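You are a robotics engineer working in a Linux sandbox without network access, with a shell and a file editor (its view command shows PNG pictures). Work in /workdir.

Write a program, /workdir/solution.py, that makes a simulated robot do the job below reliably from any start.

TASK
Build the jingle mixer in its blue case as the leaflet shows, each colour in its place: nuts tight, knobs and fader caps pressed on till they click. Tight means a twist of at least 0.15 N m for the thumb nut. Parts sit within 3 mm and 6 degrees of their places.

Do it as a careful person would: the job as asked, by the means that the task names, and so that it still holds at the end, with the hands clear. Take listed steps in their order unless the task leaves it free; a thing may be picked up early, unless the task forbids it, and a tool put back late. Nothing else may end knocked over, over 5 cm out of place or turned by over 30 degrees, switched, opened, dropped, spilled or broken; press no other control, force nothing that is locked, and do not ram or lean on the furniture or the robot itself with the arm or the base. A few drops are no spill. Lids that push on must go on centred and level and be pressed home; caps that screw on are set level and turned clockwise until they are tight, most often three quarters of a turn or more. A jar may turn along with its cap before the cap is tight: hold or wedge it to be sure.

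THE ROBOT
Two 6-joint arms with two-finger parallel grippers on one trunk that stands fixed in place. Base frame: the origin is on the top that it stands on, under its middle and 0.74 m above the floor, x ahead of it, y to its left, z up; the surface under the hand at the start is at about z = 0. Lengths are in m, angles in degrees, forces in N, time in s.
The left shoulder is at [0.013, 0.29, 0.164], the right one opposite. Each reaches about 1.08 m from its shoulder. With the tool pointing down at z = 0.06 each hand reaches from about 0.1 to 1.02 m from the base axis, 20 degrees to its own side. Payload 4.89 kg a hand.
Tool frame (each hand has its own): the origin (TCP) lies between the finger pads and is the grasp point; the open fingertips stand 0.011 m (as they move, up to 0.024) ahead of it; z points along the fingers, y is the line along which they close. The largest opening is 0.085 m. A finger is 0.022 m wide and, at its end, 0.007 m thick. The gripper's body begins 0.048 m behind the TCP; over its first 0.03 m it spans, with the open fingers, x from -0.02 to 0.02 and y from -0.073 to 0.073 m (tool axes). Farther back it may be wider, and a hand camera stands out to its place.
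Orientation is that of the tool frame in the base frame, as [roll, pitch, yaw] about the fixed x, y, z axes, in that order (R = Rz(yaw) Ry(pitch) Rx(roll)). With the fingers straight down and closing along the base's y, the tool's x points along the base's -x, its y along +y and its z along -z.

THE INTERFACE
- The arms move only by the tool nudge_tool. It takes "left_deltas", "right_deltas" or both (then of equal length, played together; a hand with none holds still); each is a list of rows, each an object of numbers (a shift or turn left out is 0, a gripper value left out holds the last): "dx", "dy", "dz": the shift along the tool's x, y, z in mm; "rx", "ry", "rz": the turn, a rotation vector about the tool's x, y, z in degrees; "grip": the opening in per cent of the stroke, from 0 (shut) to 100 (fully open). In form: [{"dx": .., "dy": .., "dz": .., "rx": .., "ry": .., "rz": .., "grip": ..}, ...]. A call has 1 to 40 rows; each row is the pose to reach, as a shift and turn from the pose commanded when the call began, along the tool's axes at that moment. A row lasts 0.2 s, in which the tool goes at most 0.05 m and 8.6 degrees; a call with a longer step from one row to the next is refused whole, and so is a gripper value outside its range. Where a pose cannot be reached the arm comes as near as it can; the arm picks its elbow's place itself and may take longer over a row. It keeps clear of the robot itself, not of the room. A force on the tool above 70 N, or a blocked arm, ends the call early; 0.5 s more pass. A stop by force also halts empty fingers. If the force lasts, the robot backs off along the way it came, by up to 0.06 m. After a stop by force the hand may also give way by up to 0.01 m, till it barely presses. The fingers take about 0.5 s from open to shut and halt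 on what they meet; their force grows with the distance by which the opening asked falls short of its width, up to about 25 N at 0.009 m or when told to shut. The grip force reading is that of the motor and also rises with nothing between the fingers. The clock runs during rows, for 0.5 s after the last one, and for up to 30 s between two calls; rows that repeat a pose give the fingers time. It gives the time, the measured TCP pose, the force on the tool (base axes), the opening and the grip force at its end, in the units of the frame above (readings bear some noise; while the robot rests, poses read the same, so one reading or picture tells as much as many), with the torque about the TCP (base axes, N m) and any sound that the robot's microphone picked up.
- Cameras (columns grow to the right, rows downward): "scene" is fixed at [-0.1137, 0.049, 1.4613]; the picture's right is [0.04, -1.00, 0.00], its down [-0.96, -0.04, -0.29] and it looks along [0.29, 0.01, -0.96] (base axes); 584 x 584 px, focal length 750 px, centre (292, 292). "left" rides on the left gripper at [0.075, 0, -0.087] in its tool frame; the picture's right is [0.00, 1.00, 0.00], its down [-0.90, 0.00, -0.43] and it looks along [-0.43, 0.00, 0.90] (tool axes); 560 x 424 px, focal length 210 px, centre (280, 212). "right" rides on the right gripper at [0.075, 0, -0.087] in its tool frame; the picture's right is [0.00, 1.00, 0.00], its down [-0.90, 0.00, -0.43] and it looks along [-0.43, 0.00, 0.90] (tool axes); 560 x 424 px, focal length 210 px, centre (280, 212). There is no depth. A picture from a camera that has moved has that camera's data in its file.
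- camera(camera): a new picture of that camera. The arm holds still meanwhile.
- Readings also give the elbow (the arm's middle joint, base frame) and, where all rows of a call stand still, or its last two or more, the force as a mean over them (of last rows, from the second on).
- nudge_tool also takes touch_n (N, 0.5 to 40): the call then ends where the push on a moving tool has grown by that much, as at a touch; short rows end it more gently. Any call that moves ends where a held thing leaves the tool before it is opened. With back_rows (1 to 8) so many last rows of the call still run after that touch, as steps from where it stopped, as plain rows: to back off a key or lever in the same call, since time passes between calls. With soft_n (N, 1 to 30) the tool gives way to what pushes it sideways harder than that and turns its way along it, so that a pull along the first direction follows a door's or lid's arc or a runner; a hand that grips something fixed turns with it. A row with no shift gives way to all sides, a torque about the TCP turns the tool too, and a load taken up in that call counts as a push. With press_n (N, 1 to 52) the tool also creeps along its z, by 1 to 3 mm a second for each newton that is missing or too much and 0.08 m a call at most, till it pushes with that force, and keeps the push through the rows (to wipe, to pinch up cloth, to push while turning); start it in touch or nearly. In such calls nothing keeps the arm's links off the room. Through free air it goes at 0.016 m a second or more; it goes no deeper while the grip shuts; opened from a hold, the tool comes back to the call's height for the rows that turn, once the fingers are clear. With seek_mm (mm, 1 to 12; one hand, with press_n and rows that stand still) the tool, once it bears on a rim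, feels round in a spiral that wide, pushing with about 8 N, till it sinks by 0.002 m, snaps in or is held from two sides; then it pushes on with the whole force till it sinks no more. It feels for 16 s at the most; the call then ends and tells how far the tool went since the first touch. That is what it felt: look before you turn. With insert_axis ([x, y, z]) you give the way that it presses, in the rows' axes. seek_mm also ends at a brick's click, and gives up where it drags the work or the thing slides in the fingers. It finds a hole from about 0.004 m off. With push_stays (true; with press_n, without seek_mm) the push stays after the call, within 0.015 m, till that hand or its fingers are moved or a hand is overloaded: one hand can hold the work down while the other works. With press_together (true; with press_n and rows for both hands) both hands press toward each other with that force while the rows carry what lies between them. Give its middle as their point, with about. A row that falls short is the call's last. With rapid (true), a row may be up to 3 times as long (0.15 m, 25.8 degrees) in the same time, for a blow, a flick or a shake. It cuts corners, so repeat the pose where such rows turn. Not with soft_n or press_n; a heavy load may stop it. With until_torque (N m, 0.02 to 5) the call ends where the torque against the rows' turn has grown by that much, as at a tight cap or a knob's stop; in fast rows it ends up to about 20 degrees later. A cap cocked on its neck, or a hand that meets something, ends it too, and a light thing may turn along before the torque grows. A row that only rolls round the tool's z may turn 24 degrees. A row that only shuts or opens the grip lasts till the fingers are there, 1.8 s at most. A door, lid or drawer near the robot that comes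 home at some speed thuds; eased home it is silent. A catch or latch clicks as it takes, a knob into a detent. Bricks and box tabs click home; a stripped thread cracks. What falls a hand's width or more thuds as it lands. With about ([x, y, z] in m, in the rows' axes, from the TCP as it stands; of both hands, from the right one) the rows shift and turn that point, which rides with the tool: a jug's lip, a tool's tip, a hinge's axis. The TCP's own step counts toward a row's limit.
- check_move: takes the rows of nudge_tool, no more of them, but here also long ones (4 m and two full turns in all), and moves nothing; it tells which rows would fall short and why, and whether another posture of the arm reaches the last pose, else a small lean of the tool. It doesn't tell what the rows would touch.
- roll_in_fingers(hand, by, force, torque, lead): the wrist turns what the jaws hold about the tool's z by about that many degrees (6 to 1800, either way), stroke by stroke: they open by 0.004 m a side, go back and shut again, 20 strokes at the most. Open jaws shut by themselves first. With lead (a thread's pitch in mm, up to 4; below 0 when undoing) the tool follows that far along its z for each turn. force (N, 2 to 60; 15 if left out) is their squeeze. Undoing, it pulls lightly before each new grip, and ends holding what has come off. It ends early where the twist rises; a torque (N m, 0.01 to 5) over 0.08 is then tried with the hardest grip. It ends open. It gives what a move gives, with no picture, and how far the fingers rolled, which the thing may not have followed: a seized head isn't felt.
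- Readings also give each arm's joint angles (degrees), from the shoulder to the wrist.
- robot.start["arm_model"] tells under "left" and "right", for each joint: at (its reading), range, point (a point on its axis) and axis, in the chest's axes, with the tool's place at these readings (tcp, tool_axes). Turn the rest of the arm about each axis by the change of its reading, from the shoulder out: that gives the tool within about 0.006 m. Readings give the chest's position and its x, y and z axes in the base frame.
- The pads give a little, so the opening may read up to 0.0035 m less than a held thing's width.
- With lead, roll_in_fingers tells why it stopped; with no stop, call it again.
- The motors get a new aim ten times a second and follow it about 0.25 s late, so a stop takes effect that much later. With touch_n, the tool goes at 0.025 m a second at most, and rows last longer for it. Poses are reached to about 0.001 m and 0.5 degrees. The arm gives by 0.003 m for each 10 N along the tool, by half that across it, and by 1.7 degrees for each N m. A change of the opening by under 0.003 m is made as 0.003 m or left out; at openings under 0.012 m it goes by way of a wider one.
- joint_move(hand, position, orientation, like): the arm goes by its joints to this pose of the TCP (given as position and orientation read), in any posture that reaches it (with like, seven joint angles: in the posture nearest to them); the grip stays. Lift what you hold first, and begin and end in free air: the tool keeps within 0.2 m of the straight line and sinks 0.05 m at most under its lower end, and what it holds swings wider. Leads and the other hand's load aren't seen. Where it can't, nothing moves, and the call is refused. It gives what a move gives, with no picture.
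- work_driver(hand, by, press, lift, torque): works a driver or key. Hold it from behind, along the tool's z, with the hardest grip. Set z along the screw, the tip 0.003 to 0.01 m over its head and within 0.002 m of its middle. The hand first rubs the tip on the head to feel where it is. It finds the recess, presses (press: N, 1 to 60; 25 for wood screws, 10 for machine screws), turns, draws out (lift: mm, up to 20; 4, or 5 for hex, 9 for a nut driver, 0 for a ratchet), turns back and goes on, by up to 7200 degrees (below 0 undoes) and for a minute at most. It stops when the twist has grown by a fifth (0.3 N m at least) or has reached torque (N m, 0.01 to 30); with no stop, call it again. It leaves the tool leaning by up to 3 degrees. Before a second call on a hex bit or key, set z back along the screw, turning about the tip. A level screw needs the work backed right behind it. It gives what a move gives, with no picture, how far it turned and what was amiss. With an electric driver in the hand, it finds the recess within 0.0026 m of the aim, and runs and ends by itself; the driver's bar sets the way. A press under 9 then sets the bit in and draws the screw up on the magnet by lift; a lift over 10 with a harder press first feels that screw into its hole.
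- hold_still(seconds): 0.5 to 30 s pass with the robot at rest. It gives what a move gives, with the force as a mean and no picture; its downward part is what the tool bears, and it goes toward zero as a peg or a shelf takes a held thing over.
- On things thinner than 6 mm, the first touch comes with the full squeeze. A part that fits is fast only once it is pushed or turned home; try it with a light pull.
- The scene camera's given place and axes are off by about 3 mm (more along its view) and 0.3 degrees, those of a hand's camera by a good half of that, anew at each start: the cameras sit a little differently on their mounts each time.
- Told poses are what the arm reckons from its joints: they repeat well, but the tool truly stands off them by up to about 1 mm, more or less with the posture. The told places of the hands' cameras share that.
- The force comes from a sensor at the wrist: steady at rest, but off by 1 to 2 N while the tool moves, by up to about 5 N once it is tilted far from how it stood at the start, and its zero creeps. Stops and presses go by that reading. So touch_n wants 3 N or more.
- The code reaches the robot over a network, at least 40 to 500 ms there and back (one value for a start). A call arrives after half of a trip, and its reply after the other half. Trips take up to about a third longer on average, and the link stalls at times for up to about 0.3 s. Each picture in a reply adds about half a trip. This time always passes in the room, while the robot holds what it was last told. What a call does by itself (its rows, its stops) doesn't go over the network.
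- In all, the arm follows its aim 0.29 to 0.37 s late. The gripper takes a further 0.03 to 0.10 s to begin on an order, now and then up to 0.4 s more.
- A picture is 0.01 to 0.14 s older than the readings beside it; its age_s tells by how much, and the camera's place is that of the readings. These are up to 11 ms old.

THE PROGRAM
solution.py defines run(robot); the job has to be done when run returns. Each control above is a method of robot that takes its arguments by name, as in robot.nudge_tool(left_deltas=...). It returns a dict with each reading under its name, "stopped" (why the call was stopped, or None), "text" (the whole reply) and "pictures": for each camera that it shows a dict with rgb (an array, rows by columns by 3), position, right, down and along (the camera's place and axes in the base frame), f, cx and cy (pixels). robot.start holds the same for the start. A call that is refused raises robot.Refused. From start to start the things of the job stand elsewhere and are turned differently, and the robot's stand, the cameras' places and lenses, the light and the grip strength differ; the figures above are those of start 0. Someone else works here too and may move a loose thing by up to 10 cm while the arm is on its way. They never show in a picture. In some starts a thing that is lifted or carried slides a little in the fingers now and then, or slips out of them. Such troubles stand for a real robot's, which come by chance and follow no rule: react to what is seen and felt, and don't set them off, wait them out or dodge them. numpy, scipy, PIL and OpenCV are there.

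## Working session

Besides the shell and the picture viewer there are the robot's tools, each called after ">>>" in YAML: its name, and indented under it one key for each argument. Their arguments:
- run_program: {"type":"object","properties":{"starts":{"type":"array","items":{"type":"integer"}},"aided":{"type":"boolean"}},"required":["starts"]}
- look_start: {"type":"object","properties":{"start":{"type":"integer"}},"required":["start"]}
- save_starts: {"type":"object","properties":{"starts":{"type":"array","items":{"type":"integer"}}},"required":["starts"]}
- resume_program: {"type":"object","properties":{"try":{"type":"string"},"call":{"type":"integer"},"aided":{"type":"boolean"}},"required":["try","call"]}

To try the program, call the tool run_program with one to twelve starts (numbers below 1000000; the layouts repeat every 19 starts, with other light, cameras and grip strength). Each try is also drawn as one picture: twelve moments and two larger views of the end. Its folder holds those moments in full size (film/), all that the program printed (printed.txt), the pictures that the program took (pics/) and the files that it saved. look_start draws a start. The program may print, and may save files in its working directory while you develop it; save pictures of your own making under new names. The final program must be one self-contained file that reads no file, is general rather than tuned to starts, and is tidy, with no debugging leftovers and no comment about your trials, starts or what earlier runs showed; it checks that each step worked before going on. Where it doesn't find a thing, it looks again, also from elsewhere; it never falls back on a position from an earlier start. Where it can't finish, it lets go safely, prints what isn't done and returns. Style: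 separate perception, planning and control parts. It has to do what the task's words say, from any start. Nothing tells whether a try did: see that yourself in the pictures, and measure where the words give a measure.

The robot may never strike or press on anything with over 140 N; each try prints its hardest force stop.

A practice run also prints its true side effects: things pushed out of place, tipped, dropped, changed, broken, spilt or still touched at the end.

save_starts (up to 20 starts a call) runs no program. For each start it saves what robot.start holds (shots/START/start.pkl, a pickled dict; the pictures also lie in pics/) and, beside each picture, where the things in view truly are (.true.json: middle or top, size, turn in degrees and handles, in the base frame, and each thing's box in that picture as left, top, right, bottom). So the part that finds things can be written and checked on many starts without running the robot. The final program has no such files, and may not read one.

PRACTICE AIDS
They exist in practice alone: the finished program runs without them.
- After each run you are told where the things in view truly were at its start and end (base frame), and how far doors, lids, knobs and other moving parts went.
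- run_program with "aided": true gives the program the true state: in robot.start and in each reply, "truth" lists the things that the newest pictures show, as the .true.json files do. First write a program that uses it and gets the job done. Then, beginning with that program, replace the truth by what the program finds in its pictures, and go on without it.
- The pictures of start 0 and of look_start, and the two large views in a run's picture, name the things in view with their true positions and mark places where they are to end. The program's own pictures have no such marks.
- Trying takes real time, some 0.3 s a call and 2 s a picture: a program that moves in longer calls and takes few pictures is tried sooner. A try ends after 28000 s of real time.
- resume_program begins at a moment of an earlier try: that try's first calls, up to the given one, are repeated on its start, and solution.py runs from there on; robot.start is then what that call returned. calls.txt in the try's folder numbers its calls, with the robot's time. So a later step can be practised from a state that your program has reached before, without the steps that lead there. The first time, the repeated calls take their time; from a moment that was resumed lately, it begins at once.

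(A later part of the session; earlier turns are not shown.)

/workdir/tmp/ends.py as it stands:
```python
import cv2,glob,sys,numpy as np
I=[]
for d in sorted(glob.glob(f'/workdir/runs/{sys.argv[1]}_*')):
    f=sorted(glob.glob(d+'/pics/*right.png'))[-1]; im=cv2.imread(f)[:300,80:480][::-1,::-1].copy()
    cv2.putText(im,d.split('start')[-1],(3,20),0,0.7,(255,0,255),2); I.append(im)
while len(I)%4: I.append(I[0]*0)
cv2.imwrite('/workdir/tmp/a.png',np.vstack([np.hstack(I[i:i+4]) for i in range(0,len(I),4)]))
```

```bash
cd /workdir && cmp solution.py runs/057_start216/solution.py && echo same && python tmp/ends.py 057 && wc solution.py && ls runs | tail -15
```

```text
same
 2106 11358 97471 solution.py
054_start189
055_start164
056_start189
057_start205
057_start206
057_start207
057_start208
057_start209
057_start210
057_start211
057_start212
057_start213
057_start214
057_start215
057_start216
```

View /workdir/tmp/a.png

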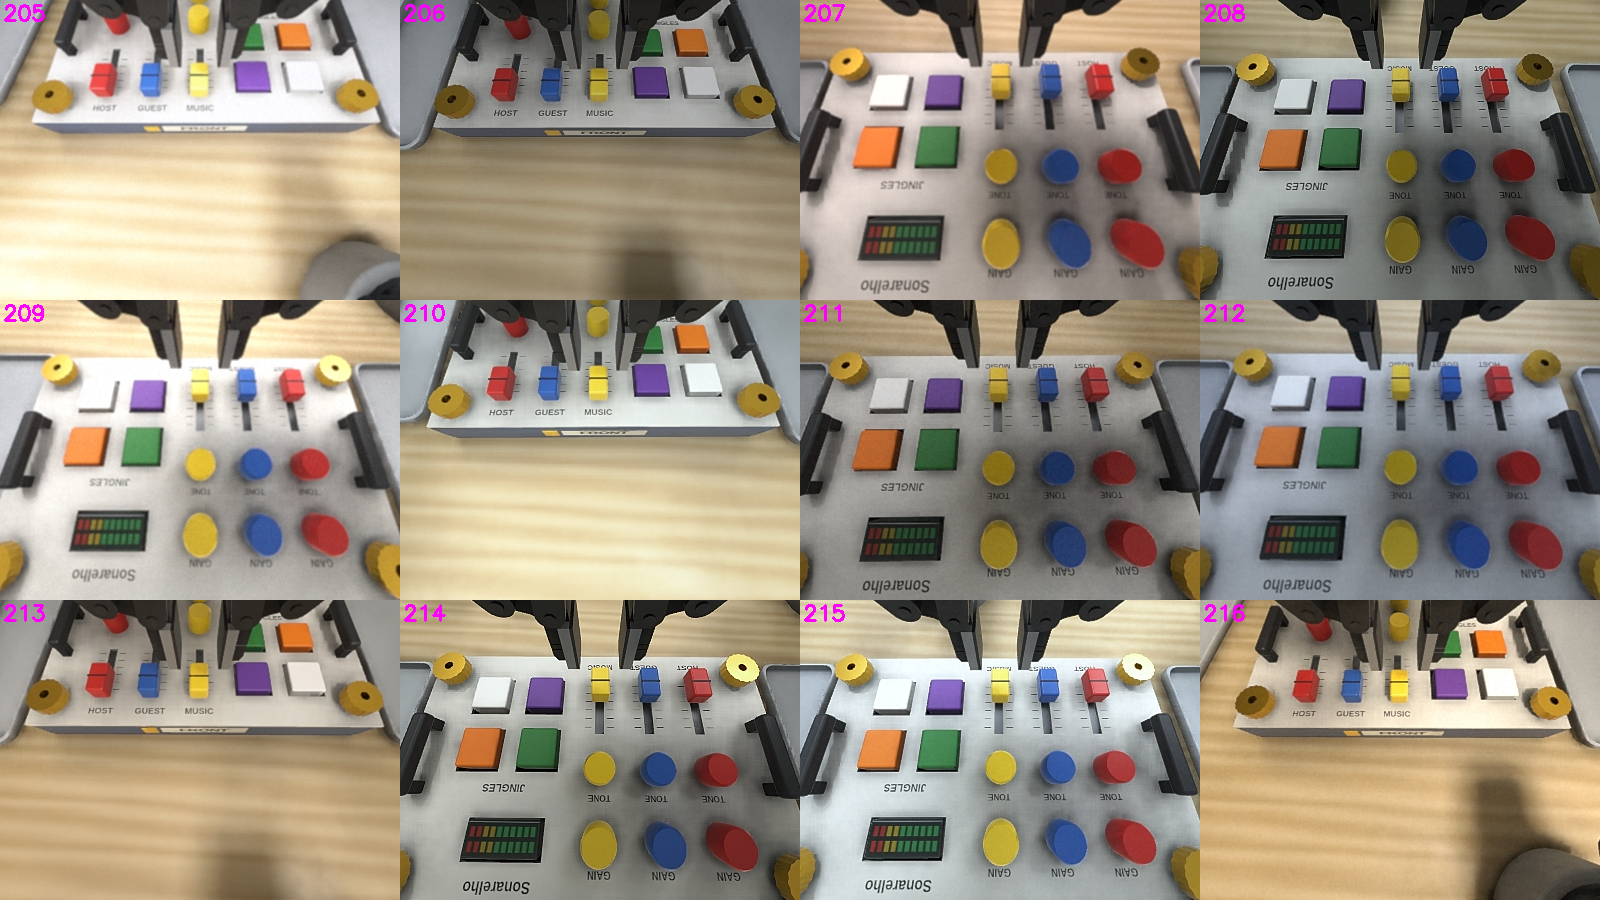

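```bash
cd /workdir && cat tmp/ends.py; for d in runs/057_*; do echo "== $d"; cat $d/printed.txt | tail -8; done; ls runs/057_start205
```

```text
import cv2,glob,sys,numpy as np
I=[]
for d in sorted(glob.glob(f'/workdir/runs/{sys.argv[1]}_*')):
    f=sorted(glob.glob(d+'/pics/*right.png'))[-1]; im=cv2.imread(f)[:300,80:480][::-1,::-1].copy()
    cv2.putText(im,d.split('start')[-1],(3,20),0,0.7,(255,0,255),2); I.append(im)
while len(I)%4: I.append(I[0]*0)
cv2.imwrite('/workdir/tmp/a.png',np.vstack([np.hstack(I[i:i+4]) for i in range(0,len(I),4)]))
== runs/057_start205
Setback: the fingers met something beside the pad.
The mixer is built.
== runs/057_start206
Setback: the left arm was stopped: stopped in row 19 (left hand): the held thing left the tool; the commanded pose is now the measured one.
The mixer is built.
== runs/057_start207
Setback: the fingers missed the pad.
The mixer is built.
== runs/057_start208
The mixer is built.
== runs/057_start209
The mixer is built.
== runs/057_start210
The mixer is built.
== runs/057_start211
The mixer is built.
== runs/057_start212
Setback: the right arm was stopped: stopped in row 9 (right hand): the held thing left the tool; the commanded pose is now the measured one.
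The mixer is built.
== runs/057_start213
The mixer is built.
== runs/057_start214
The mixer is built.
== runs/057_start215
The mixer is built.
== runs/057_start216
The mixer is built.
calls.txt
film
film.png
pics
printed.txt
solution.py
```

```bash
cd /workdir && sed -n 1,90p solution.py; grep -n -i "leaflet" solution.py; grep -n -E "open\(|imread|imwrite|pickle|truth|np\.load" solution.py; python -m py_compile solution.py && echo compiles; tail -60 solution.py
```

```text
"""Builds the jingle mixer in its blue case, as the leaflet beside it shows.

The file has five parts: measures, perception, planning, control and the job itself.
Lengths are in mm and angles in degrees. The case, the board and the panel share one set of
axes: u along the long side, v away from the FRONT wall, z up.
"""
import copy
import itertools
import math
from dataclasses import dataclass, replace

import cv2
import numpy as np
from scipy import fft
from scipy.ndimage import map_coordinates
from scipy.optimize import least_squares, linear_sum_assignment
from scipy.spatial.transform import Rotation

# ======================================================================================
# Measures and geometry
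# ======================================================================================

UP = np.array([0.0, 0.0, 1.0])

CASE_SIZE, RIM_Z = (270.0, 170.0), 33.8
BOARD_SIZE, BOARD_Z = (259.0, 159.0), 22.4
PANEL_SIZE, PANEL_Z = (270.0, 170.0), 37.1
RACK_Z = 18.5
STUDS, STUD_Z = [(-117.0, -67.0), (117.0, 67.0), (-117.0, 67.0), (117.0, -67.0)], 46.0
COLUMNS = (-80.0, -42.0, -4.0)
SHAFTS, SHAFT_Z = [(u, v) for v in (50.0, 10.0) for u in COLUMNS], 50.5
LEVERS, LEVER_Z = [(u, -52.0) for u in COLUMNS], 47.0
SLOT_V = -38.0
FRAMES = [(40.0, -4.0), (82.0, -4.0), (40.0, -46.0), (82.0, -46.0)]
METER = (55.0, 50.0)
HANDLE_U, HANDLE_SIZE = 119.0, (9.0, 50.0, 22.0)
TRAY_SIZE, TRAY_RIM_Z, TRAY_FLOOR_Z = (270.0, 250.0), 12.0, 4.0
LEAFLET_SIZE, STAND_DEPTH = (420.0, 300.0), 210.0
PLAN_MIDDLE, PLAN_SCALE = (134.3, 45.6, 0.0), 0.4013


def rotation(vector):
    return Rotation.from_rotvec(np.asarray(vector, float), degrees=True).as_matrix()


def rotation_vector(matrix):
    return Rotation.from_matrix(matrix).as_rotvec(degrees=True)


def turn_z(angle):
    c, s = math.cos(math.radians(angle)), math.sin(math.radians(angle))
    return np.array([[c, -s, 0.0], [s, c, 0.0], [0.0, 0.0, 1.0]])


def wrap(angle, period=360.0):
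    return (angle + period / 2) % period - period / 2


def norm(vector):
    return np.linalg.norm(vector, axis=-1)


def unit(vector):
    return vector / np.maximum(norm(vector), 1e-9)[..., None]


class Pose:
    """A frame: its origin p and its axes R (as columns)."""

    def __init__(self, p, R=None):
        self.p = np.array(p, float)
        self.R = np.eye(3) if R is None else np.array(R, float)

    @staticmethod
    def flat(x, y, z, yaw=0.0):
        return Pose((x, y, z), turn_z(yaw))

    def __matmul__(self, other):
        return Pose(self.p + self.R @ other.p, self.R @ other.R)

    def __call__(self, points):
        return np.asarray(points, float) @ self.R.T + self.p

    def inverse(self):
        return Pose(-self.R.T @ self.p, self.R.T)

    def shifted(self, shift):
        return Pose(self.p + shift, self.R)

    def raised(self, height):
1:"""Builds the jingle mixer in its blue case, as the leaflet beside it shows.
38:LEAFLET_SIZE, STAND_DEPTH = (420.0, 300.0), 210.0
130:LEAFLET_LEAN = Pose((0, 0, 0), rotation((60, 0, 0)))
439:def leaflet_edges():
448:    return Edges.join([Edges.rectangle((0, LEAFLET_SIZE[1] / 2), LEAFLET_SIZE, 0, pale, pitch=8), plan])
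452:    """Where the leaflet's FROM ABOVE plan draws these points of the panel."""
510:        return [Pose.flat(view.pose.p[0] + ahead, view.pose.p[1], z, yaw) @ LEAFLET_LEAN
519:LEAFLET = Leaning("leaflet", leaflet_edges(), 5.0, range(1), LEVEL, 0.55)
888:def read_plan(view, leaflet):
889:    """The colours that the leaflet's plan gives to the frames, shafts and levers, or None."""
891:        pixels = view.project(leaflet(on_plan(ring(4, 0) * (0.7, 1.3, 1) + (*place, 0))))
937:        self.deck = self.tray = self.leaflet = None
945:        if over(self.leaflet.levelled() @ Pose.flat(0, 300, 0), (LEAFLET_SIZE[0], 600)):
1127:    """All that the hands must keep clear of, but for one part. The wall may begin right behind the leaflet's stand."""
1131:        if bench.leaflet:
1132:            blocks += [Block(Pose((bench.leaflet.p[0] + STAND_DEPTH + 500, 0, -1000)), (1000, 4000, 3000)),
1133:                       Block(bench.leaflet @ Pose((0, LEAFLET_SIZE[1] / 2, -100)), (*np.add(LEAFLET_SIZE, 14), 105))]
1354:                behind = max(x + 60 - self.bench.leaflet.p[0], 0)
1732:    def read_leaflet(self):
1734:        self.bench.leaflet = self.search(LEAFLET, [hand_pose((x + dx, y + dy, 220), 0, 30)
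1737:            self.arm.move(hand_pose(self.bench.leaflet(PLAN_MIDDLE) + offset, 0, 30))
1739:            self.bench.leaflet = LEAFLET.track(view, self.bench.leaflet) or self.bench.leaflet
1740:            plan = read_plan(view, self.bench.leaflet)
1743:        raise Setback("the colours in the leaflet could not be read")
2012:    """The leaflet's steps, in their order."""
2020:        return [("reading the leaflet and finding the parts", self.prepare),
2047:        plan = {NUT: NUT.colours * len(STUDS), **self.persist(self.fitter.read_leaflet, attempts=2)}
compiles
        plan = {NUT: NUT.colours * len(STUDS), **self.persist(self.fitter.read_leaflet, attempts=2)}
        self.bench.places = [Place(kind, colour, spot)
                             for kind, spots in ((PAD, FRAMES), (NUT, STUDS), (KNOB, SHAFTS), (CAP, LEVERS))
                             for spot, colour in zip(spots, plan[kind])]
        self.persist(self.fitter.survey, attempts=2)

    def lay(self, plate):
        self.fitter.park()
        self.layer.come()
        if plate is BOARD_PLATE:
            self.persist(self.layer.calibrate, attempts=3)
        self.persist(lambda: self.try_to_lay(plate), self.layer.let_go)
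        self.bench.top = plate.thing
        self.layer.park()
        self.persist(self.fitter.find_deck, attempts=2)

    def try_to_lay(self, plate):
        """The left hand measures the case. While it fetches the plate, the right one watches that the case stays."""
        layer, bench = self.layer, self.bench
        case = layer.find_case()
        bench.deck = case or bench.deck
        before = case and CASE.track(self.rig.right.look(), case, FLAT)
        layer.pick(plate)
        layer.bring(plate)
        after = case and CASE.track(self.rig.right.look(), before or case, FLAT)
        if not after or after.distance(before or case) > (2 if before else 6) or after.angle(case) > 2:
            self.fitter.find_deck()
            self.fitter.park()
        case = bench.deck
        if not (layer.lay(plate, case) or layer.lay(plate, case)):
            raise Setback(f"the {plate.thing.name} did not go down on the studs")
        layer.release()
        if not layer.is_laid(plate, case):
            raise Setback(f"the {plate.thing.name} does not lie flat in its place")

    def fit_all(self, kind):
        for place in self.bench.places:
            if place.kind is kind:
                self.persist(lambda: self.fitter.fit(place), self.fitter.let_go, self.fitter.take_stock, attempts=9)

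    def withdraw(self):
        for action in (self.fitter.let_go, self.layer.let_go, lambda: self.fitter.rise(200)):
            try:
                action()
            except Setback as setback:
                print(f"While letting go: {setback}.")


def run(robot):
    job = Job(robot)
    steps = job.steps()
    try:
        while steps:
            steps[0][1]()
            steps.pop(0)
        print("The mixer is built.")
    except Setback as setback:
        print(f"Stopped, because {setback}. Not done: {'; '.join(name for name, _ in steps)}.")
    finally:
        job.withdraw()
```

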